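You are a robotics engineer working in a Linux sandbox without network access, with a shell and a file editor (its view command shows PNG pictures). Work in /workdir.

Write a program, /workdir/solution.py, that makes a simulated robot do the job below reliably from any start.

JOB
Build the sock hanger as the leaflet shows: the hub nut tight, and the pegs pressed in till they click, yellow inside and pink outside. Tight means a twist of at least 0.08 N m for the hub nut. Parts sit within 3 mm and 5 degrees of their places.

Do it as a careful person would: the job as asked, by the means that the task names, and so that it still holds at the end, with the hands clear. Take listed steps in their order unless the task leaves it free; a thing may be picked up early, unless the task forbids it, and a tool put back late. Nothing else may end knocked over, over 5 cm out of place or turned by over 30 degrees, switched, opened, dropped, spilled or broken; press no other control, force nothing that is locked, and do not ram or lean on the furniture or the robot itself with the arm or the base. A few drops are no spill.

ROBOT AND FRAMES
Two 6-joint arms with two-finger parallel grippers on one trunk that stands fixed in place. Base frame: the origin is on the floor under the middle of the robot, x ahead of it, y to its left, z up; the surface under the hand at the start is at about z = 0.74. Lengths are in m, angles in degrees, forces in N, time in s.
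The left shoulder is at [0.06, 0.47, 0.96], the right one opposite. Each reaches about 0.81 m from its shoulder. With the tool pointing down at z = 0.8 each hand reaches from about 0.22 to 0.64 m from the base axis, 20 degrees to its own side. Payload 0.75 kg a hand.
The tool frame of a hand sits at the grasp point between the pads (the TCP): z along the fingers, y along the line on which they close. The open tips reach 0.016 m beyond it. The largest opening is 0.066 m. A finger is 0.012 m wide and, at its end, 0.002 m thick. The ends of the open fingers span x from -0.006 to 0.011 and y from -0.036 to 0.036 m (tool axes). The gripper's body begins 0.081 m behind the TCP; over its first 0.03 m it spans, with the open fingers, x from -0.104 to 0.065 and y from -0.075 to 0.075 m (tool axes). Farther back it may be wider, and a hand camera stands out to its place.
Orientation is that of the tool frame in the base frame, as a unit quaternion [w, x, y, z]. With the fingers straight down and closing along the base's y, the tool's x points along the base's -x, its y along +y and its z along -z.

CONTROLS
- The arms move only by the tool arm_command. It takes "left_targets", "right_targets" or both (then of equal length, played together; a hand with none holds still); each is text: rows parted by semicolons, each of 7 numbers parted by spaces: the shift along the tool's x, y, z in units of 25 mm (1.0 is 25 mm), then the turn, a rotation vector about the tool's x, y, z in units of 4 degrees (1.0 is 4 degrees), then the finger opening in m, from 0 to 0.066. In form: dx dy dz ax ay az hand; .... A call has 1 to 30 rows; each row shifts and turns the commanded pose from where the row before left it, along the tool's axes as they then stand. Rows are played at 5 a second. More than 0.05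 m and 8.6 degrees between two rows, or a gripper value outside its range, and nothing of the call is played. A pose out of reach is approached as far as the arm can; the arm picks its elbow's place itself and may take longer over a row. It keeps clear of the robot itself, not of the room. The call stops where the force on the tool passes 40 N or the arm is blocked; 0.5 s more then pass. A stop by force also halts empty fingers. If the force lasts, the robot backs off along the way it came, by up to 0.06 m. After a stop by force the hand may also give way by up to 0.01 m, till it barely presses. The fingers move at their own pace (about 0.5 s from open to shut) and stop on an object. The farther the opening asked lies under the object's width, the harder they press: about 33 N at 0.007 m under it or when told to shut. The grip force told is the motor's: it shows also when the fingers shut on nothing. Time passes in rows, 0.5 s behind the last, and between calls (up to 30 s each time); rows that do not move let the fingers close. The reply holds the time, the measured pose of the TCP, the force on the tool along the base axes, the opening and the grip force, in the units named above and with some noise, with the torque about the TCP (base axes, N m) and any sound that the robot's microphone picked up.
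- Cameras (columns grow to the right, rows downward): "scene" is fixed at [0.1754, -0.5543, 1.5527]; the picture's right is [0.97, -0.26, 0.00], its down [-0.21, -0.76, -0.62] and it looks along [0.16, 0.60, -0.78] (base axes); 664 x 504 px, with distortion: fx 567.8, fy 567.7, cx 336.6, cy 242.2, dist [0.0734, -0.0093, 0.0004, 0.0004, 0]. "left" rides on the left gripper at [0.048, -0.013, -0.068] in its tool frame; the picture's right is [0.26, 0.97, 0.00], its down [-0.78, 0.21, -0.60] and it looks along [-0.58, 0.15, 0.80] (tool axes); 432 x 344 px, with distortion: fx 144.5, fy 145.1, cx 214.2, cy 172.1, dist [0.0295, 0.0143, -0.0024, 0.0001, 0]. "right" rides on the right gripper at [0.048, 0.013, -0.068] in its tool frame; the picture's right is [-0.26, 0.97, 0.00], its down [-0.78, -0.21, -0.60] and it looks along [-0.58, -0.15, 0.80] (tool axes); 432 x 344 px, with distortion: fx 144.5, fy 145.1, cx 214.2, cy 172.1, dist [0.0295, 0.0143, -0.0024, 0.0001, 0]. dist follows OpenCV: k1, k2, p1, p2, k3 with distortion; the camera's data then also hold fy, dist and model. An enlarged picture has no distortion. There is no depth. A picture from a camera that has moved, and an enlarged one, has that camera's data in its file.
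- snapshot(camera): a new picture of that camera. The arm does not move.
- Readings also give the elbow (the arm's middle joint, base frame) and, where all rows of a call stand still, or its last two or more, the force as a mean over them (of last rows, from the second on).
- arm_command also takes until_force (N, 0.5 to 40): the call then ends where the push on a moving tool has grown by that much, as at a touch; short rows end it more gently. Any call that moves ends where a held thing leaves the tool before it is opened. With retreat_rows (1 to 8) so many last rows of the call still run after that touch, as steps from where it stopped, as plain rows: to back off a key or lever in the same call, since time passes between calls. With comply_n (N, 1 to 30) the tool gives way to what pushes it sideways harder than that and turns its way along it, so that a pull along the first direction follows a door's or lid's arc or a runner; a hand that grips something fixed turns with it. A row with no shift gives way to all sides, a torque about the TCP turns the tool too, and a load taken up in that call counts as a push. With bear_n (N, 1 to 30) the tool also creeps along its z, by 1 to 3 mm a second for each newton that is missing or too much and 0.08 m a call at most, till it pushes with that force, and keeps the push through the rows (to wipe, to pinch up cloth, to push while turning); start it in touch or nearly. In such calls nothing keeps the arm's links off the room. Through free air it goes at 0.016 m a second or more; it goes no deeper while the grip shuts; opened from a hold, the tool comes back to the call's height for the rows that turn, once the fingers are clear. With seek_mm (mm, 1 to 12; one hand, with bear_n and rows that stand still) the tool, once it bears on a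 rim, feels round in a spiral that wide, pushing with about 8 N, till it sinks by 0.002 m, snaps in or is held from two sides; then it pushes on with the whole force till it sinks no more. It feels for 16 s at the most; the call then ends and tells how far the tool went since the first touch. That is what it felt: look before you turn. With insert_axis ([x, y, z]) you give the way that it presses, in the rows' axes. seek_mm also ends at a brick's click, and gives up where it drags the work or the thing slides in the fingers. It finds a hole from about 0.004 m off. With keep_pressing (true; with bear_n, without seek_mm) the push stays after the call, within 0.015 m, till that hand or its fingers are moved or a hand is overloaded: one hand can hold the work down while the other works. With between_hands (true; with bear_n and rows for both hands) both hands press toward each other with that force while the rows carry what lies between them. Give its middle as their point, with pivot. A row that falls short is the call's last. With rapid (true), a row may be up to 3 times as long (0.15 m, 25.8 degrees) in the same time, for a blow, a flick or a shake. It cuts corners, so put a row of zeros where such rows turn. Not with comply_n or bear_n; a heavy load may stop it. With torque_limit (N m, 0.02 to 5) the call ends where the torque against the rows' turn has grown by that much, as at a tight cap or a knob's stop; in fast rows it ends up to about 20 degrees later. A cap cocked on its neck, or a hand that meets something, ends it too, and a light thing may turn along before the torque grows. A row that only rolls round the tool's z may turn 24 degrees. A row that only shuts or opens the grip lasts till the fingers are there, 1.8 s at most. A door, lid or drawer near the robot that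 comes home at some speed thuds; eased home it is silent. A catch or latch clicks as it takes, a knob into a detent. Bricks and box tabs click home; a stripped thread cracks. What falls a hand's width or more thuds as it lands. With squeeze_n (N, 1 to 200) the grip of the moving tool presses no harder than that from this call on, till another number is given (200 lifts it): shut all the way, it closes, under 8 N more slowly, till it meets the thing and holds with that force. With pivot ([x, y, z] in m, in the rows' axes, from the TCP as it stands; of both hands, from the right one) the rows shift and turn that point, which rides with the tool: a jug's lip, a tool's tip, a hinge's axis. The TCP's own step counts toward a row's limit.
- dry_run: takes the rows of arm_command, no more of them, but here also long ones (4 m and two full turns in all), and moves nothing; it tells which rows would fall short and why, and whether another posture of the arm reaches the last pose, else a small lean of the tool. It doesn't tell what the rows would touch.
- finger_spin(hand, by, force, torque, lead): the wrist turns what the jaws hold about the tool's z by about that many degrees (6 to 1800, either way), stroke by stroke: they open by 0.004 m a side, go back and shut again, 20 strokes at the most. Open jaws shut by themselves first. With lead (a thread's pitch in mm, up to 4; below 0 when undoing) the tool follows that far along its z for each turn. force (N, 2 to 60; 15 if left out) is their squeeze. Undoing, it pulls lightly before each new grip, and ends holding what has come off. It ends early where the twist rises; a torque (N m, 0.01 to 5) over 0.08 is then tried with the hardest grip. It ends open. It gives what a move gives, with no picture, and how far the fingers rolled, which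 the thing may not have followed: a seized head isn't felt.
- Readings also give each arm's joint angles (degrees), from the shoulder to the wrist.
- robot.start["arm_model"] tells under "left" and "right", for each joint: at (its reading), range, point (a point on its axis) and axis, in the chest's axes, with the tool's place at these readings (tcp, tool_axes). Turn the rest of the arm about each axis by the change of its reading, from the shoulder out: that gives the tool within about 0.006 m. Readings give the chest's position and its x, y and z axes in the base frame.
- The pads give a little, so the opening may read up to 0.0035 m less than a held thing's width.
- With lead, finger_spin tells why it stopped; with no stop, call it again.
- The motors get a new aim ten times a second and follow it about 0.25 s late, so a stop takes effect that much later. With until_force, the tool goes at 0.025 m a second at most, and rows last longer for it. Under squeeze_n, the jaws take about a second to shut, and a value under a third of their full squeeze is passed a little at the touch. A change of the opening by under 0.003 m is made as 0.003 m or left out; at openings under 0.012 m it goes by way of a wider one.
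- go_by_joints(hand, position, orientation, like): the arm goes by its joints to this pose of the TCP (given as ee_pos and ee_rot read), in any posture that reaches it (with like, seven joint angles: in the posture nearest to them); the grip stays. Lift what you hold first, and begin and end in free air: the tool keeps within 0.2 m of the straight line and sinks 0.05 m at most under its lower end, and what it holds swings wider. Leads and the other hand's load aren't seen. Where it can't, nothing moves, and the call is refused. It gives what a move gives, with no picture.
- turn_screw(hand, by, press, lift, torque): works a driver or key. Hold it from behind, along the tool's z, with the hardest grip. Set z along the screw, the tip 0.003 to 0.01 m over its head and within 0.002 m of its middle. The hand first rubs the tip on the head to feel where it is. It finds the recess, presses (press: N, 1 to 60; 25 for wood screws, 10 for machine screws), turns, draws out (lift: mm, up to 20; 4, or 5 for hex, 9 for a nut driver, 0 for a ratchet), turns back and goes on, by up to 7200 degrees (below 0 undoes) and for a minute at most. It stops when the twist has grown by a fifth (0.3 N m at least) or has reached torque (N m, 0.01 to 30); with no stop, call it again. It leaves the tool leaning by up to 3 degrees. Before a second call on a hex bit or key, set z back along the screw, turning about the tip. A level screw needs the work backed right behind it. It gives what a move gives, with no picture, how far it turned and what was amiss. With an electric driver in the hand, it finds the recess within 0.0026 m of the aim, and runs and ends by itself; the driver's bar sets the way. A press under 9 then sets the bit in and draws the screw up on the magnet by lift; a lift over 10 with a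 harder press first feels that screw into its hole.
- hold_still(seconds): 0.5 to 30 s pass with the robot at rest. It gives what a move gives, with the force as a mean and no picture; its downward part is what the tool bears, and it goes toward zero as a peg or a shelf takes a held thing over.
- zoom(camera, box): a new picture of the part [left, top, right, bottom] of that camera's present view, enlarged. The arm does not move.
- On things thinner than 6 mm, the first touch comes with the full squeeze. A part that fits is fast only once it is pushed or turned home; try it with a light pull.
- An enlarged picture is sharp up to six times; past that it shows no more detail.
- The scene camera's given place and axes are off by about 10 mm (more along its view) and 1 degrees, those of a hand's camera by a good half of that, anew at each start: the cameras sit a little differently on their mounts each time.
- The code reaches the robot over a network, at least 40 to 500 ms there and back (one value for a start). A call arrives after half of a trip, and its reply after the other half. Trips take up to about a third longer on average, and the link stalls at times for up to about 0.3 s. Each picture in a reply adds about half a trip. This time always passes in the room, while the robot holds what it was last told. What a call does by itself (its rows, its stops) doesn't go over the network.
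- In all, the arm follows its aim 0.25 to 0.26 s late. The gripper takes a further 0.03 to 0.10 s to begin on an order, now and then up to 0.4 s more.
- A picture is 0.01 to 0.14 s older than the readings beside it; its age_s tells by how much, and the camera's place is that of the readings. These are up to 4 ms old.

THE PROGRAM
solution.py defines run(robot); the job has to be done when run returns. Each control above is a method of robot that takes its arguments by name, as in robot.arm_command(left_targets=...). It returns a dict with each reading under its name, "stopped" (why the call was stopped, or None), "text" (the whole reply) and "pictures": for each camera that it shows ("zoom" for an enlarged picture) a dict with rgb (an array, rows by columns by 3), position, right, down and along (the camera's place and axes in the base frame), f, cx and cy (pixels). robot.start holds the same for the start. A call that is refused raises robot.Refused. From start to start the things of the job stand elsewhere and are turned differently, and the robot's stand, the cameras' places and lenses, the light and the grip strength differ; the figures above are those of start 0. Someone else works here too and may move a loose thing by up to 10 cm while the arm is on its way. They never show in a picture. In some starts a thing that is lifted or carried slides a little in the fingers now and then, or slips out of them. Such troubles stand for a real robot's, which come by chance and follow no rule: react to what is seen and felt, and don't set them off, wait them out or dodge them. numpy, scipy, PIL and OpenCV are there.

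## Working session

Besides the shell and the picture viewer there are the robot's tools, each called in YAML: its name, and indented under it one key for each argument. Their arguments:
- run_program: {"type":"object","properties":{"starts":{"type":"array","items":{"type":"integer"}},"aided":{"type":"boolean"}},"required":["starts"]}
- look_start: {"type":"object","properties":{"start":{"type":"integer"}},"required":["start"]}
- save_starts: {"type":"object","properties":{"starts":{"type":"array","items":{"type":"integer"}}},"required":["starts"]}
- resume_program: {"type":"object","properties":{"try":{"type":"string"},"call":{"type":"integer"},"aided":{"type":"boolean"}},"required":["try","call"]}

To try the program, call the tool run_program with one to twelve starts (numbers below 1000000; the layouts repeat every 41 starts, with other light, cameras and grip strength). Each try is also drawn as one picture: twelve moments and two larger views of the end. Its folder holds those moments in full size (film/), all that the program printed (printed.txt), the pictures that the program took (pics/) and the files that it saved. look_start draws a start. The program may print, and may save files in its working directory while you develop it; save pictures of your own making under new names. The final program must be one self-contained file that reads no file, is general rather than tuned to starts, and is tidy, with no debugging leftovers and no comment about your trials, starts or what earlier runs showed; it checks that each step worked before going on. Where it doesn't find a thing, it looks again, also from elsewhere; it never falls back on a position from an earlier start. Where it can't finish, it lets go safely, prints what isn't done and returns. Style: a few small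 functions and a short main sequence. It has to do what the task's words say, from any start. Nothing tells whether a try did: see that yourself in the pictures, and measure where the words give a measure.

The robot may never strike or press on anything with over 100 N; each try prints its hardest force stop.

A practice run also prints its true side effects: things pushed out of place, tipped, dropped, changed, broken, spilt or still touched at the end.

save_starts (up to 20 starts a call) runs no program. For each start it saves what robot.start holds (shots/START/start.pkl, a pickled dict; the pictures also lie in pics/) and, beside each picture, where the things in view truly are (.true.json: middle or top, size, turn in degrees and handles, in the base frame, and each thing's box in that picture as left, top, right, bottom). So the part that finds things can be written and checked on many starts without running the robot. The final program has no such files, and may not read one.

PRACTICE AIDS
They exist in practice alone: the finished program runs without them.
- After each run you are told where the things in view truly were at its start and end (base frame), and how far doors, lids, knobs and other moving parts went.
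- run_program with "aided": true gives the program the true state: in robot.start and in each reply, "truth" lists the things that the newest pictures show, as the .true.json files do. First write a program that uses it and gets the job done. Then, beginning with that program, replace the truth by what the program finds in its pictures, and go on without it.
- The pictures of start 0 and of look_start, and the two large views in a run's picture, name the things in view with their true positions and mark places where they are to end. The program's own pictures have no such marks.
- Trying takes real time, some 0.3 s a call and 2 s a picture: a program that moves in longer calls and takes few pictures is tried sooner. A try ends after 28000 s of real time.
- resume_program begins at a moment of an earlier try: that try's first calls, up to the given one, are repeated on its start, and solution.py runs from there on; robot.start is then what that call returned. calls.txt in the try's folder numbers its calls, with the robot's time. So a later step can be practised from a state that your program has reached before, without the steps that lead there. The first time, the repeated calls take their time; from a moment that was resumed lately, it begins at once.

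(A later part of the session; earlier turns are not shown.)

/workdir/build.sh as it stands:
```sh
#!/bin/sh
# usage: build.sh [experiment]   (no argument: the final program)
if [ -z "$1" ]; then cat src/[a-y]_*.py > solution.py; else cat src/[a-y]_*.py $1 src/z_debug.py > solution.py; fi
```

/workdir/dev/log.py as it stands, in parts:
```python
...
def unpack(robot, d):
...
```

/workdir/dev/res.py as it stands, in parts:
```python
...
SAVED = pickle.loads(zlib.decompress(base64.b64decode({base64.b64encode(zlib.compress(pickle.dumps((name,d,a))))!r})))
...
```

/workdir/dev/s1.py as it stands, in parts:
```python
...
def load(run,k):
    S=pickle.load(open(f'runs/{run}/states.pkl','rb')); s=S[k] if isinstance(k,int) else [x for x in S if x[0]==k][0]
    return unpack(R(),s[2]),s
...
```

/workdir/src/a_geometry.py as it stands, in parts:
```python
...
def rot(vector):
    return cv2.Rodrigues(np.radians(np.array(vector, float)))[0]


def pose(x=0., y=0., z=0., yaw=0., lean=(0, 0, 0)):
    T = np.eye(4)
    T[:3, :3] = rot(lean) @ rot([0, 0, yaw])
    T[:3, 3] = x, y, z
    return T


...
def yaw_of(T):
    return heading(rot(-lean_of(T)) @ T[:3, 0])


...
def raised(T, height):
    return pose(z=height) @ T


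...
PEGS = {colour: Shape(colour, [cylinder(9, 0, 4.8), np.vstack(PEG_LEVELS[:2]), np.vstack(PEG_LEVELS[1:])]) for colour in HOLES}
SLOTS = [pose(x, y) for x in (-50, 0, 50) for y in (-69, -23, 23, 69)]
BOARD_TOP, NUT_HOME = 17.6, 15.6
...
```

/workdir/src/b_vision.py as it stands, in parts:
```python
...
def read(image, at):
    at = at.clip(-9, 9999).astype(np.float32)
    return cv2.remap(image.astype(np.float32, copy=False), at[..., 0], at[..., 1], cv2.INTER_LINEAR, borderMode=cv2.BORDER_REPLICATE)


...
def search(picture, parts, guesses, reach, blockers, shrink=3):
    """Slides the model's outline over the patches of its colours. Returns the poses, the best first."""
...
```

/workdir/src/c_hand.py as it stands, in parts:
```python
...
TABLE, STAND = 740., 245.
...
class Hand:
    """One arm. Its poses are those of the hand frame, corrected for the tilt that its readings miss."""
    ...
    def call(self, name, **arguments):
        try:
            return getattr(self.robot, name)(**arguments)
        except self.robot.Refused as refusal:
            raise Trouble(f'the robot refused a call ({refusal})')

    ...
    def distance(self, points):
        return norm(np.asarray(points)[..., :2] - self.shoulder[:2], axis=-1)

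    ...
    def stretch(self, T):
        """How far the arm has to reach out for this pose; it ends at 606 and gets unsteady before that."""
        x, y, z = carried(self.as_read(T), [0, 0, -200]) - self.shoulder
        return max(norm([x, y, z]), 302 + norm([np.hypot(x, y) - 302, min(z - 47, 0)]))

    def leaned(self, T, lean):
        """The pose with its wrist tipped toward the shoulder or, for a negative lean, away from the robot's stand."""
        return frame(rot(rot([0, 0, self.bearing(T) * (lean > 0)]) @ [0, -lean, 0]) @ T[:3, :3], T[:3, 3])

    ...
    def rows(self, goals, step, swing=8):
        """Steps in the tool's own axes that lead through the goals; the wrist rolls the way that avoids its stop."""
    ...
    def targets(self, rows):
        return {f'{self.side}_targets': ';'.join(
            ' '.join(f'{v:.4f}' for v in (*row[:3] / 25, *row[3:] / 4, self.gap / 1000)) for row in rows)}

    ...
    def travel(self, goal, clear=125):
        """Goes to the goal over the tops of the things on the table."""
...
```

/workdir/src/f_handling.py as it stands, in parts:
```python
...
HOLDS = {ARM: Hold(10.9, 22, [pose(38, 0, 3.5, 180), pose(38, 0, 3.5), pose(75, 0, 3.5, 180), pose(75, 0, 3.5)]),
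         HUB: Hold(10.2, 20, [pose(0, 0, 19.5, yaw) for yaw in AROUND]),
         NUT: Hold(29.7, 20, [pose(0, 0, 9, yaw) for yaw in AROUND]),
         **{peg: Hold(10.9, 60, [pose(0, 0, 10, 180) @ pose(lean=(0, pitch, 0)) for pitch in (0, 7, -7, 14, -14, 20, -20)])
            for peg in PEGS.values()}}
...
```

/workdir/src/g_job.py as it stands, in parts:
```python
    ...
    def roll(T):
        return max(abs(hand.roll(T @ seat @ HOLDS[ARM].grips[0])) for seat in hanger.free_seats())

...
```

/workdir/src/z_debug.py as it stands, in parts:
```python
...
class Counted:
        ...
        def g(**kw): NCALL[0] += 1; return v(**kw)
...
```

```bash
cd /workdir; cat > dev/x1.py <<'EOF'
def run(robot):
    name, d, a = SAVED; table = unpack(robot, d); h = table.left
    arm = pose(192.4, 223.7, 741, -109) @ pose(-55)
    def dry(T): return h.call('dry_run', **h.targets(h.rows([T], 999, 90)))['text'].replace('\n', ' | ')
    for x in (20, 38, 75, 95):
      for yaw in (0, 180):
        for lean in (0, -10, -20, -30):
            T = h.leaned(arm @ pose(x, 0, 3.5, yaw) @ pose(z=6), lean) @ pose(z=-6)
            print(x, yaw, lean, T[:3, 3], 'roll %.0f' % h.roll(T), dry(T)[:330])
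EOF
python dev/res.py 035_start0 310 dev/x1.py; python - <<'EOF'
import pickle
d=pickle.load(open('/workdir/shots/0/start.pkl','rb'))
print(d.keys()); print(d['text'][:3000]); import pprint; pprint.pprint(d['arm_model']['left'])
EOF
```

```text
035_start0 seat_arm 310
dict_keys(['stopped', 'text', 'clock', 'left_ee_pos', 'left_ee_rot', 'left_contact_force', 'left_ft_torque', 'left_finger_gap', 'left_finger_force', 'left_joint angles', 'left_elbow', 'right_ee_pos', 'right_ee_rot', 'right_contact_force', 'right_ft_torque', 'right_finger_gap', 'right_finger_force', 'right_joint angles', 'right_elbow', 'chest position', 'chest axes', 'pictures', 'arm_model'])
clock: 0.0
left_ee_pos: [0.2848, 0.0486, 1.0598]
left_ee_rot: [-0.005, 0.003, 1.0, 0.01]
left_contact_force: [-0.4, 0.0, 0.0]
left_ft_torque: [-0.01, -0.05, 0.01]
left_finger_gap: 0.0659
left_finger_force: 0.0
left_joint angles: [61.9, 26.7, 0.0, 52.1, 0.0, 102.5, 61.6]
left_elbow: [0.1478, 0.3043, 1.2011]
right_ee_pos: [0.3798, -0.2934, 0.9919]
right_ee_rot: [-0.008, -0.002, 1.0, -0.005]
right_contact_force: [0.8, -0.9, -0.4]
right_ft_torque: [-0.05, 0.02, 0.01]
right_finger_gap: 0.0659
right_finger_force: 0.0
right_joint angles: [29.0, 3.2, 0.0, 99.2, -0.1, 78.7, 28.8]
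right_elbow: [0.1269, -0.4331, 1.2561]
chest position: [0.0, 0.0001, 0.96]
chest axes: [[1.0, 0.0, 0.0], [0.0, 1.0, 0.0], [0.0, 0.0, 1.0]]
{'at': [61.9, 26.67, 0.0, 52.15, 0.02, 102.53, 61.57],
 'axis': [[0.0, 0.0, -1.0],
          [0.8821, 0.471, 0.0],
          [0.0, 0.0, 0.0],
          [0.8821, 0.471, 0.0],
          [-0.462, 0.8654, -0.1939],
          [0.8822, 0.4709, -0.0003],
          [0.0114, -0.0207, 0.9997]],
 'point': [[0.06, 0.47, -0.048],
           [0.06, 0.47, 0.0],
           [0.06, 0.47, 0.0],
           [0.1485, 0.3043, 0.2413],
           [0.2409, 0.1312, 0.2801],
           [0.2871, 0.0446, 0.2995],
           [0.2859, 0.0468, 0.1948]],
 'range': [[-175.0, 175.0],
           [-104.0, 70.0],
           [0.0, 0.0],
           [2.0, 178.0],
           [-175.0, 175.0],
           [-105.0, 126.0],
           [-175.0, 175.0]],
 'slides': [False, False, False, False, False, False, False],
 'tcp': [0.2849, 0.0488, 0.0998],
 'tool_axes': [[-0.9999, 0.0049, 0.0107],
               [0.0051, 0.9998, 0.0206],
               [-0.0106, 0.0207, -0.9997]]}
```

resume_program:
  try: "035_start0"
  call: 310
  aided: true

```text
start 0: the program ran to its end; ended at 515 s after 34 calls; force stops 0; side effects: none; picture: runs/036_start0/film.png
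truly, at the start (base frame, m): hanger hub middle [0.399, -0.007, 0.755], turned -135.0 degrees; hanger arm middle [0.194, 0.218, 0.748], turned -106.0 degrees; hanger arm middle [0.273, 0.178, 0.748], turned -109.0 degrees; hanger arm middle [0.382, 0.314, 0.748], turned 51.0 degrees; hanger arm middle [0.5, 0.187, 0.748], turned 89.0 degrees; hanger arm middle [0.502, 0.341, 0.748], turned 91.0 degrees; hanger arm middle [0.386, 0.158, 0.748], turned -2.0 degrees; yellow hanger peg middle [0.373, -0.193, 0.783], turned 34.0 degrees; pink hanger peg middle [0.425, -0.269, 0.783], turned 34.0 degrees; yellow hanger peg middle [0.29, -0.249, 0.783], turned 34.0 degrees; pink hanger peg middle [0.342, -0.325, 0.783], turned 34.0 degrees; yellow hanger peg middle [0.316, -0.287, 0.783], turned 34.0 degrees; pink hanger peg middle [0.306, -0.183, 0.783], turned 34.0 degrees; yellow hanger peg middle [0.357, -0.259, 0.783], turned 34.0 degrees; pink hanger peg middle [0.383, -0.297, 0.783], turned 34.0 degrees; yellow hanger peg middle [0.264, -0.211, 0.783], turned 34.0 degrees
truly, at the end (base frame, m): hanger hub middle [0.396, 0.051, 0.755], turned -138.0 degrees; hanger arm middle [0.194, 0.218, 0.748], turned -106.0 degrees; hanger arm middle [0.284, 0.11, 0.748], turned 163.0 degrees; hanger arm middle [0.382, 0.314, 0.748], turned 51.0 degrees; hanger arm middle [0.425, 0.143, 0.748], turned 44.0 degrees; hanger arm middle [0.502, 0.341, 0.748], turned 91.0 degrees; hanger arm middle [0.302, 0.03, 0.748], turned -137.0 degrees; yellow hanger peg middle [0.373, -0.193, 0.783], turned 34.0 degrees; pink hanger peg middle [0.425, -0.269, 0.783], turned 34.0 degrees; yellow hanger peg middle [0.29, -0.249, 0.783], turned 34.0 degrees; pink hanger peg middle [0.342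, -0.325, 0.783], turned 34.0 degrees; yellow hanger peg middle [0.316, -0.287, 0.783], turned 34.0 degrees; pink hanger peg middle [0.306, -0.183, 0.783], turned 34.0 degrees; yellow hanger peg middle [0.357, -0.259, 0.783], turned 34.0 degrees; pink hanger peg middle [0.383, -0.297, 0.783], turned 34.0 degrees; yellow hanger peg middle [0.264, -0.211, 0.783], turned 34.0 degrees
75 180 -10 [184.8 204.8 744.6] roll -44 left hand would fall short: row 1 (row 1: the arm would meet the robot's body; short by 0.059 m and 15.0 degrees; no clear posture reaches the last pose from here)
75 180 -20 [183.8 204.8 744.9] roll -44 left hand would fall short: row 1 (row 1: the arm would meet the robot's body; short by 0.052 m and 14.0 degrees; no clear posture reaches the last pose from here)
75 180 -30 [182.9 204.8 745.3] roll -44 left hand would fall short: row 1 (row 1: the arm would meet the robot's body; short by 0.043 m and 12.0 degrees; no clear posture reaches the last pose from here)
95 0 0 [179.4 185.9 744.5] roll 138 left hand would fall short: row 2 (row 2: the arm would meet the robot's body; short by 0.06 m and 32.0 degrees; no clear posture reaches the last pose from here)
95 0 -10 [178.3 185.9 744.6] roll 138 left hand would fall short: row 2 (row 2: the arm would meet the robot's body; short by 0.055 m and 29.0 degrees; no clear posture reaches the last pose from here)
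95 0 -20 [177.3 185.9 744.9] roll 139 left hand would fall short: row 2 (row 2: the arm would meet the robot's body; short by 0.048 m and 25.0 degrees; no clear posture reaches the last pose from here)
95 0 -30 [176.4 185.9 745.3] roll 139 left hand would fall short: row 2 (row 2: the arm would meet the robot's body; short by 0.041 m and 22.0 degrees; no clear posture reaches the last pose from here)
95 180 0 [179.4 185.9 744.5] roll -42 left hand would fall short: row 1 (row 1: the arm would meet the robot's body; short by 0.071 m and 18.0 degrees; no clear posture reaches the last pose from here)
95 180 -10 [178.3 185.9 744.6] roll -42 left hand would fall short: row 1 (row 1: the arm would meet the robot's body; short by 0.065 m and 16.0 degrees; no clear posture reaches the last pose from here)
95 180 -20 [177.3 185.9 744.9] roll -41 left hand would fall short: row 1 (row 1: the arm would meet the robot's body; short by 0.059 m and 16.0 degrees; no clear posture reaches the last pose from here)
95 180 -30 [176.4 185.9 745.3] roll -41 left hand would fall short: row 1 (row 1: the arm would meet the robot's body; short by 0.051 m and 14.0 degrees; no clear posture reaches the last pose from here)
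cpu 0 frames 0 pictures 0
```

```bash
cd /workdir; cat runs/036_start0/log.txt | cut -c1-250
```

```text
20 0 0 [203.8 256.8 744.5] roll 127 left hand would fall short: row 2 (row 2: the arm would meet the robot's body; short by 0.046 m and 23.0 degrees; no clear posture reaches the last pose from here)
20 0 -10 [202.8 256.8 744.6] roll 127 left hand would fall short: row 2 (row 2: the arm would meet the robot's body; short by 0.036 m and 17.0 degrees; no clear posture reaches the last pose from here)
20 0 -20 [201.7 256.8 744.9] roll 127 left hand would fall short: row 2 (row 2: the arm would meet the robot's body; short by 0.024 m and 12.0 degrees; no clear posture reaches the last pose from here)
20 0 -30 [200.8 256.8 745.3] roll 128 left hand would fall short: row 2 (row 2: the arm would meet the robot's body; short by 0.008 m and 4.0 degrees; no clear posture reaches the last pose from here; it does with the tool turned by [-12.0, 27.0, 6.0
20 180 0 [203.8 256.8 744.5] roll -53 left hand would fall short: row 1 (row 1: the arm would meet the robot's body; short by 0.055 m and 13.0 degrees; no clear posture reaches the last pose from here)
20 180 -10 [202.8 256.8 744.6] roll -53 left hand would fall short: row 1 (row 1: the arm would meet the robot's body; short by 0.045 m and 10.0 degrees; no clear posture reaches the last pose from here)
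20 180 -20 [201.7 256.8 744.9] roll -53 left hand would fall short: row 1 (row 1: the arm would meet the robot's body; short by 0.032 m and 8.0 degrees; no clear posture reaches the last pose from here)
20 180 -30 [200.8 256.8 745.3] roll -52 left hand would fall short: row 1 (row 1: the arm would meet the robot's body; short by 0.009 m and 2.0 degrees; no clear posture reaches the last pose from here; it does with the tool turned by [9.0, 28.0, -4.
38 0 0 [197.9 239.8 744.5] roll 130 left hand would fall short: row 2 (row 2: the arm would meet the robot's body; short by 0.05 m and 25.0 degrees; no clear posture reaches the last pose from here)
38 0 -10 [196.9 239.8 744.6] roll 130 left hand would fall short: row 2 (row 2: the arm would meet the robot's body; short by 0.041 m and 21.0 degrees; no clear posture reaches the last pose from here)
38 0 -20 [195.9 239.8 744.9] roll 130 left hand would fall short: row 2 (row 2: the arm would meet the robot's body; short by 0.03 m and 15.0 degrees; no clear posture reaches the last pose from here)
38 0 -30 [194.9 239.8 745.3] roll 131 left hand would fall short: row 2 (row 2: the arm would meet the robot's body; short by 0.017 m and 9.0 degrees; no clear posture reaches the last pose from here)
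38 180 0 [197.9 239.8 744.5] roll -50 left hand would fall short: row 1 (row 1: the arm would meet the robot's body; short by 0.06 m and 14.0 degrees; no clear posture reaches the last pose from here)
38 180 -10 [196.9 239.8 744.6] roll -50 left hand would fall short: row 1 (row 1: the arm would meet the robot's body; short by 0.05 m and 12.0 degrees; no clear posture reaches the last pose from here)
38 180 -20 [195.9 239.8 744.9] roll -50 left hand would fall short: row 1 (row 1: the arm would meet the robot's body; short by 0.039 m and 10.0 degrees; no clear posture reaches the last pose from here)
38 180 -30 [194.9 239.8 745.3] roll -49 left hand would fall short: row 1 (row 1: the arm would meet the robot's body; short by 0.023 m and 6.0 degrees; no clear posture reaches the last pose from here)
75 0 0 [185.9 204.8 744.5] roll 136 left hand would fall short: row 2 (row 2: the arm would meet the robot's body; short by 0.057 m and 30.0 degrees; no clear posture reaches the last pose from here)
75 0 -10 [184.8 204.8 744.6] roll 136 left hand would fall short: row 2 (row 2: the arm would meet the robot's body; short by 0.051 m and 26.0 degrees; no clear posture reaches the last pose from here)
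75 0 -20 [183.8 204.8 744.9] roll 136 left hand would fall short: row 2 (row 2: the arm would meet the robot's body; short by 0.043 m and 22.0 degrees; no clear posture reaches the last pose from here)
75 0 -30 [182.9 204.8 745.3] roll 136 left hand would fall short: row 2 (row 2: the arm would meet the robot's body; short by 0.033 m and 18.0 degrees; no clear posture reaches the last pose from here)
75 180 0 [185.9 204.8 744.5] roll -44 left hand would fall short: row 1 (row 1: the arm would meet the robot's body; short by 0.067 m and 16.0 degrees; no clear posture reaches the last pose from here)
75 180 -10 [184.8 204.8 744.6] roll -44 left hand would fall short: row 1 (row 1: the arm would meet the robot's body; short by 0.059 m and 15.0 degrees; no clear posture reaches the last pose from here)
75 180 -20 [183.8 204.8 744.9] roll -44 left hand would fall short: row 1 (row 1: the arm would meet the robot's body; short by 0.052 m and 14.0 degrees; no clear posture reaches the last pose from here)
75 180 -30 [182.9 204.8 745.3] roll -44 left hand would fall short: row 1 (row 1: the arm would meet the robot's body; short by 0.043 m and 12.0 degrees; no clear posture reaches the last pose from here)
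95 0 0 [179.4 185.9 744.5] roll 138 left hand would fall short: row 2 (row 2: the arm would meet the robot's body; short by 0.06 m and 32.0 degrees; no clear posture reaches the last pose from here)
95 0 -10 [178.3 185.9 744.6] roll 138 left hand would fall short: row 2 (row 2: the arm would meet the robot's body; short by 0.055 m and 29.0 degrees; no clear posture reaches the last pose from here)
95 0 -20 [177.3 185.9 744.9] roll 139 left hand would fall short: row 2 (row 2: the arm would meet the robot's body; short by 0.048 m and 25.0 degrees; no clear posture reaches the last pose from here)
95 0 -30 [176.4 185.9 745.3] roll 139 left hand would fall short: row 2 (row 2: the arm would meet the robot's body; short by 0.041 m and 22.0 degrees; no clear posture reaches the last pose from here)
95 180 0 [179.4 185.9 744.5] roll -42 left hand would fall short: row 1 (row 1: the arm would meet the robot's body; short by 0.071 m and 18.0 degrees; no clear posture reaches the last pose from here)
95 180 -10 [178.3 185.9 744.6] roll -42 left hand would fall short: row 1 (row 1: the arm would meet the robot's body; short by 0.065 m and 16.0 degrees; no clear posture reaches the last pose from here)
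95 180 -20 [177.3 185.9 744.9] roll -41 left hand would fall short: row 1 (row 1: the arm would meet the robot's body; short by 0.059 m and 16.0 degrees; no clear posture reaches the last pose from here)
95 180 -30 [176.4 185.9 745.3] roll -41 left hand would fall short: row 1 (row 1: the arm would meet the robot's body; short by 0.051 m and 14.0 degrees; no clear posture reaches the last pose from here)
cpu 0 frames 0 pictures 0
```

```bash
cd /workdir; cat > dev/x1.py <<'EOF'
import re
def run(robot):
    name, d, a = SAVED; table = unpack(robot, d); h = table.left
    h.travel(pose(360, 260, 900, 180)); h.gap = 30
    for z in (745, 790):
     for y in (-60, 60, 200, 300, 380):
      for lean in ((0, 0, 0), (0, 15, 0), (0, 30, 0), (0, 45, 0), (0, 60, 0), (20, 0, 0), (-20, 0, 0)):
        out = []
        for yaw in range(0, 360, 45):
            goals = [pose(x, y, z, yaw, lean) for x in range(310, 140, -7)]
            rows = h.rows(goals, 999, 90); n0 = len(rows) - len(goals)
            t = h.call('dry_run', **h.targets(rows))['text']
            m = re.search(r'\(row (\d+): ([^;]*);', t)
            out.append('%4d%s' % (310 - 7 * (int(m[1]) - n0 - 2), 'b' if 'body' in m[2] else '?') if m else '  ok ')
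            if m and 'body' not in m[2] and yaw == 0: last = t[:200]
        print(z, y, lean, *out)
    print(t)
EOF
python dev/res.py 035_start0 310 dev/x1.py
```

```text
035_start0 seat_arm 310
```

resume_program:
  try: "035_start0"
  call: 310
  aided: true

```text
start 0: the program ran to its end; ended at 721 s after 563 calls; force stops 0; side effects: none; picture: runs/037_start0/film.png
truly, at the start (base frame, m): hanger hub middle [0.399, -0.007, 0.755], turned -135.0 degrees; hanger arm middle [0.194, 0.218, 0.748], turned -106.0 degrees; hanger arm middle [0.273, 0.178, 0.748], turned -109.0 degrees; hanger arm middle [0.382, 0.314, 0.748], turned 51.0 degrees; hanger arm middle [0.5, 0.187, 0.748], turned 89.0 degrees; hanger arm middle [0.502, 0.341, 0.748], turned 91.0 degrees; hanger arm middle [0.386, 0.158, 0.748], turned -2.0 degrees; yellow hanger peg middle [0.373, -0.193, 0.783], turned 34.0 degrees; pink hanger peg middle [0.425, -0.269, 0.783], turned 34.0 degrees; yellow hanger peg middle [0.29, -0.249, 0.783], turned 34.0 degrees; pink hanger peg middle [0.342, -0.325, 0.783], turned 34.0 degrees; yellow hanger peg middle [0.316, -0.287, 0.783], turned 34.0 degrees; pink hanger peg middle [0.306, -0.183, 0.783], turned 34.0 degrees; yellow hanger peg middle [0.357, -0.259, 0.783], turned 34.0 degrees; pink hanger peg middle [0.383, -0.297, 0.783], turned 34.0 degrees; yellow hanger peg middle [0.264, -0.211, 0.783], turned 34.0 degrees
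truly, at the end (base frame, m): hanger hub middle [0.396, 0.051, 0.755], turned -138.0 degrees; hanger arm middle [0.194, 0.218, 0.748], turned -106.0 degrees; hanger arm middle [0.284, 0.11, 0.748], turned 163.0 degrees; hanger arm middle [0.382, 0.314, 0.748], turned 51.0 degrees; hanger arm middle [0.425, 0.143, 0.748], turned 44.0 degrees; hanger arm middle [0.502, 0.341, 0.748], turned 91.0 degrees; hanger arm middle [0.302, 0.03, 0.748], turned -137.0 degrees; yellow hanger peg middle [0.373, -0.193, 0.783], turned 34.0 degrees; pink hanger peg middle [0.425, -0.269, 0.783], turned 34.0 degrees; yellow hanger peg middle [0.29, -0.249, 0.783], turned 34.0 degrees; pink hanger peg middle [0.342, -0.325, 0.783], turned 34.0 degrees; yellow hanger peg middle [0.316, -0.287, 0.783], turned 34.0 degrees; pink hanger peg middle [0.306, -0.183, 0.783], turned 34.0 degrees; yellow hanger peg middle [0.357, -0.259, 0.783], turned 34.0 degrees; pink hanger peg middle [0.383, -0.297, 0.783], turned 34.0 degrees; yellow hanger peg middle [0.264, -0.211, 0.783], turned 34.0 degrees
790 300 (0, 60, 0)  177b  191b  191b  191b  177b  191b  191b  233?
790 300 (20, 0, 0)  205b  219b  233b  226b  198b  219b  233b  338?
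790 300 (-20, 0, 0)  317?  233b  233b  219b  198b  226b  233b  240b
790 380 (0, 0, 0)  205b  226b  226b  219b  191b  219b  226b  254b
790 380 (0, 15, 0)  184b  212b  212b  205b  177b  205b  212b  233b
790 380 (0, 30, 0)  177b  198b  205b  198b  177b  198b  205b  219b
790 380 (0, 45, 0)  177b  198b  198b  198b  177b  198b  198b  219b
790 380 (0, 60, 0)  177b  191b  191b  191b  177b  191b  191b  212b
790 380 (20, 0, 0)  205b  226b  233b  226b  198b  219b  233b  338?
790 380 (-20, 0, 0)  317?  233b  233b  219b  198b  226b  233b  275b
left hand would fall short: row 11, 12, 13, 14, 15, 16, 17, 18, 19, 20, 21, 22, 23, 24, 25, 26, 27, 28, 29 (row 11: the arm would meet the robot's body; short by 0.006 m and 0.0 degrees; no clear posture reaches the last pose from here)
cpu 5 frames 0 pictures 0
```

```bash
cd /workdir; cat runs/037_start0/log.txt | cut -c1-400
```

```text
745 -60 (0, 0, 0)  205b  240b  233b  233b  198b  233b  233b  233b
745 -60 (0, 15, 0)  317?  317?  317?  317?  317?  317?  317?  317?
745 -60 (0, 30, 0)  317?  317?  317?  317?  317?  317?  317?  317?
745 -60 (0, 45, 0)  317?  317?  317?  317?  317?  317?  317?  317?
745 -60 (0, 60, 0)  317?  317?  317?  317?  317?  317?  317?  324?
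745 -60 (20, 0, 0)  317?  317?  317?  317?  317?  317?  317?  317?
745 -60 (-20, 0, 0)  205b  240b  247b  233b  198b  233b  247b  254b
745 60 (0, 0, 0)  205b  240b  233b  233b  198b  233b  233b  233b
745 60 (0, 15, 0)  184b  219b  212b  212b  177b  212b  212b  219b
745 60 (0, 30, 0)  170b  198b  198b  191b  170b  191b  198b  317?
745 60 (0, 45, 0)  170b  191b  198b  191b  170b  191b  198b  317?
745 60 (0, 60, 0)  317?  317?  317?  317?  317?  317?  317?  317?
745 60 (20, 0, 0)  205b  261b  247b  233b  226b  233b  247b  240b
745 60 (-20, 0, 0)  205b  240b  247b  233b  205b  233b  247b  317?
745 200 (0, 0, 0)  205b  240b  233b  233b  226b  233b  233b  233b
745 200 (0, 15, 0)  184b  219b  219b  212b  184b  212b  212b  317?
745 200 (0, 30, 0)  170b  198b  198b  198b  170b  198b  198b  317?
745 200 (0, 45, 0)  170b  191b  198b  191b  163b  191b  198b  317?
745 200 (0, 60, 0)  163b  184b  191b  184b  156b  184b  191b  317?
745 200 (20, 0, 0)  205b  261b  247b  233b  233b  233b  247b  240b
745 200 (-20, 0, 0)  205b  240b  247b  233b  226b  233b  247b  317?
745 300 (0, 0, 0)  205b  240b  233b  233b  226b  233b  233b  261b
745 300 (0, 15, 0)  184b  219b  219b  212b  184b  212b  219b  233?
745 300 (0, 30, 0)  177b  198b  205b  198b  170b  198b  205b  233?
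745 300 (0, 45, 0)  170b  191b  198b  191b  163b  191b  198b  233?
745 300 (0, 60, 0)  163b  184b  191b  184b  156b  184b  191b  233?
745 300 (20, 0, 0)  205b  261b  247b  233b  233b  233b  247b  338?
745 300 (-20, 0, 0)  317?  240b  247b  233b  226b  233b  247b  282b
745 380 (0, 0, 0)  254b  240b  240b  233b  226b  233b  233b  282b
745 380 (0, 15, 0)  205b  219b  219b  212b  184b  212b  219b  240b
745 380 (0, 30, 0)  177b  198b  205b  198b  170b  198b  205b  219b
745 380 (0, 45, 0)  170b  191b  198b  191b  163b  191b  198b  212b
745 380 (0, 60, 0)  163b  191b  191b  191b  156b  191b  191b  212b
745 380 (20, 0, 0)  205b  261b  247b  233b  233b  233b  247b  338?
745 380 (-20, 0, 0)  317?  268?  247b  233b  226b  233b  247b  282b
790 -60 (0, 0, 0)  191b  219b  219b  212b  184b  212b  219b  219b
790 -60 (0, 15, 0)  317?  317?  317?  317?  317?  317?  317?  317?
790 -60 (0, 30, 0)  317?  317?  317?  317?  317?  317?  317?  317?
790 -60 (0, 45, 0)  317?  317?  317?  317?  317?  317?  317?  317?
790 -60 (0, 60, 0)  317?  317?  317?  317?  317?  317?  317?  324?
790 -60 (20, 0, 0)  317?  317?  317?  317?  317?  317?  317?  317?
790 -60 (-20, 0, 0)  198b  226b  226b  212b  191b  219b  226b  219b
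790 60 (0, 0, 0)  191b  219b  226b  219b  184b  219b  226b  219b
790 60 (0, 15, 0)  184b  205b  212b  205b  177b  205b  212b  205b
790 60 (0, 30, 0)  177b  198b  205b  198b  177b  198b  205b  317?
790 60 (0, 45, 0)  177b  191b  198b  191b  177b  191b  198b  317?
790 60 (0, 60, 0)  317?  317?  317?  317?  317?  317?  317?  317?
790 60 (20, 0, 0)  198b  219b  226b  226b  191b  212b  226b  226b
790 60 (-20, 0, 0)  198b  226b  226b  212b  191b  226b  226b  317?
790 200 (0, 0, 0)  191b  226b  226b  219b  184b  219b  226b  226b
790 200 (0, 15, 0)  184b  212b  212b  205b  177b  205b  212b  317?
790 200 (0, 30, 0)  177b  198b  205b  198b  177b  198b  205b  317?
790 200 (0, 45, 0)  177b  191b  198b  191b  177b  191b  198b  317?
790 200 (0, 60, 0)  177b  191b  191b  191b  177b  191b  191b  317?
790 200 (20, 0, 0)  205b  219b  233b  226b  198b  219b  226b  233b
790 200 (-20, 0, 0)  205b  233b  226b  219b  198b  226b  233b  317?
790 300 (0, 0, 0)  191b  226b  226b  219b  184b  219b  226b  240b
790 300 (0, 15, 0)  184b  212b  212b  205b  177b  205b  212b  233?
790 300 (0, 30, 0)  177b  198b  205b  198b  177b  198b  205b  233?
790 300 (0, 45, 0)  177b  191b  198b  191b  177b  191b  198b  233?
790 300 (0, 60, 0)  177b  191b  191b  191b  177b  191b  191b  233?
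790 300 (20, 0, 0)  205b  219b  233b  226b  198b  219b  233b  338?
790 300 (-20, 0, 0)  317?  233b  233b  219b  198b  226b  233b  240b
790 380 (0, 0, 0)  205b  226b  226b  219b  191b  219b  226b  254b
790 380 (0, 15, 0)  184b  212b  212b  205b  177b  205b  212b  233b
790 380 (0, 30, 0)  177b  198b  205b  198b  177b  198b  205b  219b
790 380 (0, 45, 0)  177b  198b  198b  198b  177b  198b  198b  219b
790 380 (0, 60, 0)  177b  191b  191b  191b  177b  191b  191b  212b
790 380 (20, 0, 0)  205b  226b  233b  226b  198b  219b  233b  338?
790 380 (-20, 0, 0)  317?  233b  233b  219b  198b  226b  233b  275b
left hand would fall short: row 11, 12, 13, 14, 15, 16, 17, 18, 19, 20, 21, 22, 23, 24, 25, 26, 27, 28, 29 (row 11: the arm would meet the robot's body; short by 0.006 m and 0.0 degrees; no clear posture reaches the last pose from here)
cpu 5 frames 0 pictures 0
```

```bash
cd /workdir; ls shots | wc -l; ls shots/26 shots/26/pics; python - <<'EOF'
import json,glob
print(json.dumps(json.load(open('/workdir/shots/26/pics/000_scene.true.json')))[:1500])
EOF
ls dev; ls runs/035_start27; cat runs/035_start27/printed.txt
```

```text
40
shots/26:
pics
start.pkl

shots/26/pics:
000_left.json
000_left.png
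000_left.true.json
000_right.json
000_right.png
000_right.true.json
000_scene.json
000_scene.png
000_scene.true.json
{"time_s": 0.0, "things": [{"name": "hanger hub", "centre": [0.577, 0.15, 0.755], "size": [0.086, 0.181, 0.032], "yaw": 18.0, "tilt": 0, "foot_top_z": [0.739, 0.771], "box": [378, 245, 434, 289]}, {"name": "hanger arm", "centre": [0.32, 0.532, 0.748], "size": [0.127, 0.018, 0.016], "yaw": -102.0, "tilt": 0, "foot_top_z": [0.74, 0.756], "box": [266, 182, 273, 213]}, {"name": "hanger arm", "centre": [0.586, 0.498, 0.748], "size": [0.127, 0.018, 0.016], "yaw": 170.0, "tilt": 0, "foot_top_z": [0.74, 0.756], "box": [352, 184, 369, 190]}, {"name": "hanger arm", "centre": [0.354, 0.209, 0.748], "size": [0.127, 0.018, 0.016], "yaw": -63.0, "tilt": 0, "foot_top_z": [0.74, 0.756], "box": [294, 251, 329, 282]}, {"name": "hanger arm", "centre": [0.465, 0.252, 0.748], "size": [0.127, 0.018, 0.016], "yaw": -98.0, "tilt": 0, "foot_top_z": [0.74, 0.756], "box": [342, 231, 356, 266]}, {"name": "hanger arm", "centre": [0.346, 0.358, 0.748], "size": [0.127, 0.018, 0.016], "yaw": 158.0, "tilt": 0, "foot_top_z": [0.74, 0.756], "box": [269, 226, 317, 236]}, {"name": "hanger arm", "centre": [0.544, 0.395, 0.748], "size": [0.127, 0.018, 0.016], "yaw": -143.0, "tilt": 0, "foot_top_z": [0.74, 0.756], "box": [345, 201, 372, 225]}, {"name": "yellow hanger peg", "centre": [0.435, 0.023, 0.783], "size": [0.018, 0.018, 0.074], "yaw": -4.0, "tilt": 0, "foot_top_z": [0.746, 0.82], "box": [360, 286, 369, 311]}, {"name": "pink hanger peg", "centre": [0.429, -0.069, 0.783], "size": [0.018, 0.018, 0.074], "yaw":
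Varm.pkl
Vhub.pkl
Vpeg.pkl
a.png
arm1.pkl
arm2.pkl
arm3.pkl
b.png
c1.py
col.py
e1.py
e10.py
e11.py
e12.py
e2.py
e3.py
e4.py
e5.py
e6.py
e7.py
e8.py
e9.py
ed.py
fd.py
hub1.pkl
hub2.pkl
hub3.pkl
j1.py
k1.py
k2.py
k20.pkl
k20.png
k21.pkl
k21.png
k3.py
k4.pkl
k4.png
k4.py
lay.py
lay2.py
lib0.py
log.py
m0.png
m1.png
m12.png
m18.png
m6.png
maps.py
mont.py
n1.py
n2.py
o.py
p1.py
p2.py
p3.py
p4.py
pl.py
q1.py
q2.py
q3.py
q4.py
r100.png
r181.png
r237.png
res.py
rob.py
s1.py
s2.py
sk.py
src_033
src_034b
t.py
tmp.py
trk.py
v.py
view.py
vis.py
w.py
x1.py
x2.py
x3.py
calls.txt
f00.jpg
f01.jpg
f02.jpg
f03.jpg
f04.jpg
f05.jpg
f06.jpg
f07.jpg
f08.jpg
f09.jpg
f10.jpg
f11.jpg
f12.jpg
f13.jpg
f14.jpg
f15.jpg
f16.jpg
f17.jpg
f18.jpg
f19.jpg
f20.jpg
f21.jpg
f22.jpg
f23.jpg
f24.jpg
f25.jpg
f26.jpg
f27.jpg
f28.jpg
f29.jpg
f30.jpg
f31.jpg
film
film.png
log.txt
pics
pics.pkl
printed.txt
solution.py
states.pkl
truth.pkl
a part slipped out of the fingers; trying again
a part slipped out of the fingers; trying again
a part slipped out of the fingers; trying again
no pink peg and hole are within reach; trying again
no pink peg and hole are within reach; trying again
no pink peg and hole are within reach; trying again
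no pink peg and hole are within reach; trying again
a part slipped out of the fingers; trying again
a part slipped out of the fingers; trying again
no pink peg and hole are within reach; trying again
Not finished: no pink peg and hole are within reach.
cpu 731 frames 635 pictures 501
```

```bash
cd /workdir; cat dev/lay2.py | head -40; cat > dev/lay3.py <<'EOF'
exec(open('/workdir/dev/o.py').read())
import itertools
class R:
    start=pickle.load(open('/workdir/shots/16/start.pkl','rb'))
L,Rr=Hand(R(),'left'),Hand(R(),'right')
def things(n):
    T={}
    for c in ('scene','left','right'):
        for t in json.load(open(f'/workdir/shots/{n}/pics/000_{c}.true.json'))['things']: T[(t['name'],tuple(t['centre']))]=t
    return list(T.values())
def board(n):
    P=[t for t in things(n) if 'peg' in t['name']]
    if not P: return None
    yaw=P[0]['yaw']; X=np.array([t['centre'][:2] for t in P])*1000
    Z=rot([0,0,yaw])[:2,:2]; U=X@Z
    c=(U.max(0)+U.min(0))/2
    return pose(*(Z@c),TABLE,yaw),len(P),np.ptp(U,axis=0)
def layout(n):
    T=things(n); g=lambda k:[pose(*np.array(t['centre'][:2])*1000,TABLE,t['yaw']) for t in T if k in t['name']]
    return dict(arms=g('hanger arm'),hub=g('hub'),nut=g('nut'),board=board(n))
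if __name__=='__main__':
  for n in range(40):
    b=board(n)
    if not b: print(n,'no pegs seen'); continue
    B,k,ptp=b
    out=[]
    for h in (L,Rr):
        s=[min(h.stretch(B@raised(slot,BOARD_TOP)@pose(yaw=f)@g) for g in HOLDS[PEGS['pink']].grips for f in (0,180)) for slot in SLOTS]
        out.append(np.array(s))
    print(n,B[:2,3],round(yaw_of(B)),k,ptp,'left max %.0f n>570 %d'%(out[0].max(),(out[0]>570).sum()),'right max %.0f n>570 %d'%(out[1].max(),(out[1]>570).sum()),'both %.0f'%np.minimum(*out).max(), 'xmin %.0f'%min((B@s)[0,3] for s in SLOTS))
EOF
python dev/lay3.py
```

```text
import json,glob,numpy as np
S=np.array([[60,470],[60,-470]])
for s in range(40):
    W=[]
    for f in glob.glob(f'shots/{s}/pics/*.true.json'):
        for t in json.load(open(f))['things']:
            if not any(t['name']==u['name'] and t['centre']==u['centre'] for u in W): W.append(t)
    c=lambda t:np.array(t['centre'][:2])*1000
    out=f'{s:2d}'
    for t in W:
        if 'hub' in t['name']:
            a=np.radians(t['yaw']+90);h=c(t)-47.5*np.array([np.cos(a),np.sin(a)]);out+=' hub(%d,%d) L%d R%d'%(*h,*np.linalg.norm(S-h,axis=1))
    far=[]
    for t in W:
        if 'arm' in t['name']:
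            v=c(t)-S[0];d=np.linalg.norm(v)
            if d>520 or c(t)[0]<225: far.append('(%d,%d)%d/%d'%(*c(t),d,abs((t['yaw']-np.degrees(np.arctan2(v[1],v[0]))+90)%180-90)))
    P=np.array([c(t) for t in W if 'peg' in t['name']]);y=[t['yaw'] for t in W if 'peg' in t['name']]
    if len(P):
        d=np.linalg.norm(P-S[1],axis=1);v=P[d.argmax()]-S[1]
        out+=' | pegs%d (%d,%d) R%d-%d/%d'%(len(P),*P.mean(0),d.min(),d.max(),abs((y[0]-np.degrees(np.arctan2(v[1],v[0]))+90)%180-90))
    print(out,'|',*far)
0 [ 344.5 -240. ] 34 9 [101.  138.1] left max 829 n>570 12 right max 365 n>570 0 both 365 xmin 264
1 [ 343.9 -363.7] 9 9 [100.7 138.6] left max 946 n>570 12 right max 337 n>570 0 both 337 xmin 284
2 [ 447. -168.] 5 9 [100.4 139.2] left max 799 n>570 12 right max 514 n>570 0 both 514 xmin 391
3 [ 300.6 -233.5] -29 9 [101.3 138.5] left max 774 n>570 12 right max 406 n>570 0 both 406 xmin 223
4 [ 380.7 -261.9] 26 9 [101.1 138.2] left max 869 n>570 12 right max 380 n>570 0 both 380 xmin 306
5 [ 414.5 -162.2] -4 9 [100.8 138.8] left max 771 n>570 12 right max 507 n>570 0 both 507 xmin 360
6 [ 530.5 -357.4] -10 9 [100.6 138.7] left max 991 n>570 12 right max 496 n>570 0 both 496 xmin 469
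7 [ 443.8 -234.9] -22 9 [100.8 138.2] left max 830 n>570 12 right max 497 n>570 0 both 497 xmin 372
8 [ 369.5 -329.5] 11 9 [100.4 138.7] left max 922 n>570 12 right max 354 n>570 0 both 354 xmin 307
9 [ 369.4 -217.2] -32 9 [100.9 138.9] left max 774 n>570 12 right max 463 n>570 0 both 463 xmin 290
10 [ 531.6 -223.9] -32 9 [ 99.9 138.5] left max 846 n>570 12 right max 583 n>570 1 both 583 xmin 453
11 [ 338.4 -149.4] 11 9 [100.6 139. ] left max 743 n>570 12 right max 456 n>570 0 both 456 xmin 276
12 [ 301.5 -288. ] 28 9 [100.5 138.2] left max 861 n>570 12 right max 335 n>570 0 both 335 xmin 225
13 [ 494. -213.] 31 9 [101.2 138.6] left max 879 n>570 12 right max 486 n>570 0 both 486 xmin 416
14 [ 299.5 -273.6] -11 9 [101.2 138.5] left max 832 n>570 12 right max 364 n>570 0 both 364 xmin 237
15 [ 401.  -213.5] 17 9 [ 99.9 138.3] left max 830 n>570 12 right max 436 n>570 0 both 436 xmin 333
16 [ 366.4 -218.8] 28 9 [100.5 138.6] left max 823 n>570 12 right max 398 n>570 0 both 398 xmin 290
17 [ 377.7 -366.7] -13 9 [101.  138.3] left max 940 n>570 12 right max 366 n>570 0 both 366 xmin 313
18 [ 440.  -243.5] 26 9 [100.2 138.7] left max 878 n>570 12 right max 432 n>570 0 both 432 xmin 365
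19 [ 355.7 -296.6] -21 9 [100.7 138.6] left max 858 n>570 12 right max 393 n>570 0 both 393 xmin 284
20 [ 357.2 -208.3] 11 9 [100.3 138.8] left max 804 n>570 12 right max 420 n>570 0 both 420 xmin 295
21 [ 385.9 -278. ] -1 9 [100.6 138.3] left max 870 n>570 12 right max 405 n>570 0 both 405 xmin 335
22 [ 480.  -276.5] 26 9 [100.2 138.6] left max 925 n>570 12 right max 447 n>570 0 both 447 xmin 405
23 [ 410.3 -201.2] 34 9 [100.4 138.1] left max 825 n>570 12 right max 430 n>570 0 both 430 xmin 330
24 [ 334.8 -367.4] -26 10 [100.6 138.7] left max 915 n>570 12 right max 351 n>570 0 both 351 xmin 260
25 [ 483.9 -183.5] 18 9 [101.4 138.7] left max 841 n>570 12 right max 513 n>570 0 both 513 xmin 415
26 [383.5   3. ] -4 9 [100.8 138.3] left max 611 n>570 3 right max 624 n>570 4 both 543 xmin 329
27 [ 489.1 -103.9] -9 10 [100.6 138.1] left max 750 n>570 12 right max 605 n>570 2 both 605 xmin 429
28 [ 363.7 -205.5] -8 9 [101.2 138.6] left max 788 n>570 12 right max 447 n>570 0 both 447 xmin 305
29 [ 389.9 -262. ] 4 9 [100.8 138.4] left max 861 n>570 12 right max 412 n>570 0 both 412 xmin 335
30 [ 283.4 -234.5] 6 9 [100.5 138.1] left max 804 n>570 12 right max 368 n>570 0 both 368 xmin 226
31 [ 433.5 -244. ] -5 9 [101.4 138.6] left max 853 n>570 12 right max 465 n>570 0 both 465 xmin 378
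32 [ 294. -183.] -14 9 [100.3 138.2] left max 740 n>570 12 right max 430 n>570 0 both 430 xmin 229
33 [ 322.1 -103.7] -27 9 [ 99.9 139. ] left max 658 n>570 7 right max 519 n>570 0 both 519 xmin 246
34 [ 296.4 -228. ] -15 9 [100.8 139.1] left max 783 n>570 12 right max 397 n>570 0 both 397 xmin 230
35 [ 281.  -178.3] 4 9 [100.7 138.9] left max 748 n>570 12 right max 412 n>570 0 both 412 xmin 226
36 [ 381.  -261.8] -23 9 [100.  138.5] left max 831 n>570 12 right max 434 n>570 0 both 434 xmin 308
37 [ 285.1 -327.7] -4 9 [100.9 138.9] left max 887 n>570 12 right max 360 n>570 0 both 360 xmin 230
38 [ 329.9 -300.9] -6 9 [ 99.9 138.7] left max 870 n>570 12 right max 361 n>570 0 both 361 xmin 273
39 [ 361.1 -211.2] 31 9 [101.2 139.1] left max 812 n>570 12 right max 396 n>570 0 both 396 xmin 283
```

```bash
cd /workdir; cat > dev/x2.py <<'EOF'
__name__='x'
exec(open('/workdir/dev/lay3.py').read())
for n in (10,26,27):
    B=board(n)[0]
    for h in (L,Rr):
      for P,F in ((20,(0,180)),(30,(0,180)),(38,(0,180)),(20,(0,90,180,270)),(30,(0,90,180,270))):
        s=[min(h.stretch(B@raised(slot,BOARD_TOP)@pose(0,0,10,f)@pose(lean=(0,p,0))) for p in (P,-P) for f in F) for slot in SLOTS]
        if min(s)<570: print(n,h.side,P,len(F),np.array(s).round())
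for n in range(40):
    l=layout(n)
    print(n,'nut',[(T[:2,3].round(),round(L.distance(T[:3,3])),round(Rr.distance(T[:3,3]))) for T in l['nut']],'near arms',[(*T[:2,3].round(),round(yaw_of(T))) for T in l['arms'] if T[0,3]<250],'far',[(*T[:2,3].round(),round(yaw_of(T)),round(L.distance(T[:3,3]))) for T in l['arms'] if L.distance(T[:3,3])>600], len(l['arms']))
EOF
python dev/x2.py | sed 's/np.float64//g; s/array//g'
```

```text
10 right 20 2 [421. 463. 506. 549. 440. 480. 522. 564. 463. 502. 542. 583.]
10 right 30 2 [418. 459. 501. 545. 432. 472. 514. 557. 452. 491. 531. 573.]
10 right 38 2 [420. 460. 501. 545. 432. 471. 512. 555. 449. 487. 527. 568.]
10 right 20 4 [390. 426. 464. 504. 419. 453. 490. 528. 452. 484. 519. 555.]
10 right 30 4 [377. 407. 442. 479. 403. 433. 467. 503. 435. 465. 497. 531.]
26 left 20 2 [563. 522. 482. 443. 585. 546. 507. 471. 611. 573. 536. 501.]
26 left 30 2 [554. 512. 472. 433. 573. 533. 494. 457. 596. 557. 520. 484.]
26 left 38 2 [550. 509. 469. 432. 567. 527. 488. 452. 588. 549. 512. 476.]
26 left 20 4 [535. 498. 464. 432. 564. 530. 498. 467. 597. 565. 534. 501.]
26 left 30 4 [511. 477. 445. 417. 542. 510. 479. 452. 576. 545. 517. 484.]
26 right 20 2 [460. 502. 545. 589. 480. 520. 562. 604. 503. 543. 583. 624.]
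26 right 30 2 [454. 496. 539. 583. 470. 511. 553. 596. 491. 530. 571. 613.]
26 right 38 2 [455. 496. 539. 582. 468. 509. 550. 593. 486. 525. 566. 608.]
26 right 20 4 [428. 466. 505. 545. 458. 493. 530. 569. 490. 524. 559. 596.]
26 right 30 4 [410. 444. 480. 519. 439. 471. 506. 543. 472. 503. 536. 571.]
27 left 30 2 [673. 635. 598. 562. 700. 664. 628. 595. 730. 695. 661. 629.]
27 left 38 2 [664. 625. 588. 552. 689. 652. 617. 582. 718. 682. 648. 615.]
27 left 30 4 [656. 625. 595. 562. 692. 662. 628. 595. 729. 695. 661. 629.]
27 right 20 2 [437. 475. 515. 555. 466. 502. 539. 578. 498. 532. 568. 605.]
27 right 30 2 [427. 464. 504. 545. 451. 487. 526. 565. 480. 515. 551. 589.]
27 right 38 2 [425. 461. 500. 540. 446. 482. 519. 559. 472. 506. 543. 581.]
27 right 20 4 [430. 461. 494. 529. 466. 496. 527. 561. 498. 532. 563. 594.]
27 right 30 4 [416. 443. 474. 507. 451. 479. 508. 539. 480. 515. 544. 574.]
0 nut [] near arms [((194.0), (218.0), -106)] far [] 6
1 nut [] near arms [] far [] 6
2 nut [] near arms [] far [] 6
3 nut [] near arms [] far [] 6
4 nut [] near arms [] far [] 6
5 nut [] near arms [] far [] 6
6 nut [] near arms [] far [((684.0), (316.0), -73, 643), ((584.0), (150.0), -40, 614)] 6
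7 nut [] near arms [] far [] 6
8 nut [] near arms [((232.0), (121.0), -106)] far [] 6
9 nut [] near arms [((219.0), (415.0), -71)] far [] 6
10 nut [] near arms [] far [((616.0), (150.0), 2, 642)] 6
11 nut [] near arms [((228.0), (336.0), -141)] far [] 6
12 nut [] near arms [((229.0), (228.0), -69)] far [] 6
13 nut [] near arms [] far [] 6
14 nut [] near arms [] far [] 6
15 nut [] near arms [] far [] 6
16 nut [] near arms [((230.0), (358.0), -106)] far [] 6
17 nut [] near arms [] far [((659.0), (299.0), -113, 623)] 6
18 nut [] near arms [] far [((714.0), (305.0), -62, 674)] 6
19 nut [] near arms [] far [] 6
20 nut [] near arms [((234.0), (406.0), -120)] far [] 6
21 nut [] near arms [] far [((646.0), (262.0), -120, 622)] 6
22 nut [] near arms [] far [] 6
23 nut [] near arms [] far [((602.0), (140.0), 175, 635)] 6
24 nut [] near arms [((235.0), (102.0), 136), ((208.0), (294.0), 55)] far [] 5
25 nut [] near arms [] far [((668.0), (445.0), 71, 609)] 6
26 nut [] near arms [] far [] 6
27 nut [] near arms [] far [] 5
28 nut [] near arms [] far [] 6
29 nut [] near arms [] far [((611.0), (182.0), -71, 622), ((515.0), (-15.0), 12, 665), ((711.0), (318.0), -53, 669)] 6
30 nut [] near arms [((210.0), (375.0), -79)] far [] 6
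31 nut [] near arms [] far [((647.0), (202.0), -96, 645)] 6
32 nut [] near arms [] far [] 6
33 nut [] near arms [] far [] 6
34 nut [] near arms [((223.0), (235.0), -152)] far [] 6
35 nut [] near arms [((232.0), (315.0), -93), ((245.0), (153.0), 112)] far [] 6
36 nut [] near arms [] far [] 6
37 nut [] near arms [((238.0), (266.0), -85)] far [] 6
38 nut [] near arms [] far [((690.0), (331.0), -79, 645)] 6
39 nut [] near arms [((248.0), (401.0), -84)] far [] 6
```

```bash
cd /workdir; python - <<'EOF'
import cv2,numpy as np
o=[cv2.imread(f'shots/{n}/pics/000_scene.png') for n in (26,27,10,33,30,2)]
cv2.imwrite('dev/a.png',np.vstack([np.hstack(o[:3]),np.hstack(o[3:])]))
EOF
```

```text
(no output)
```

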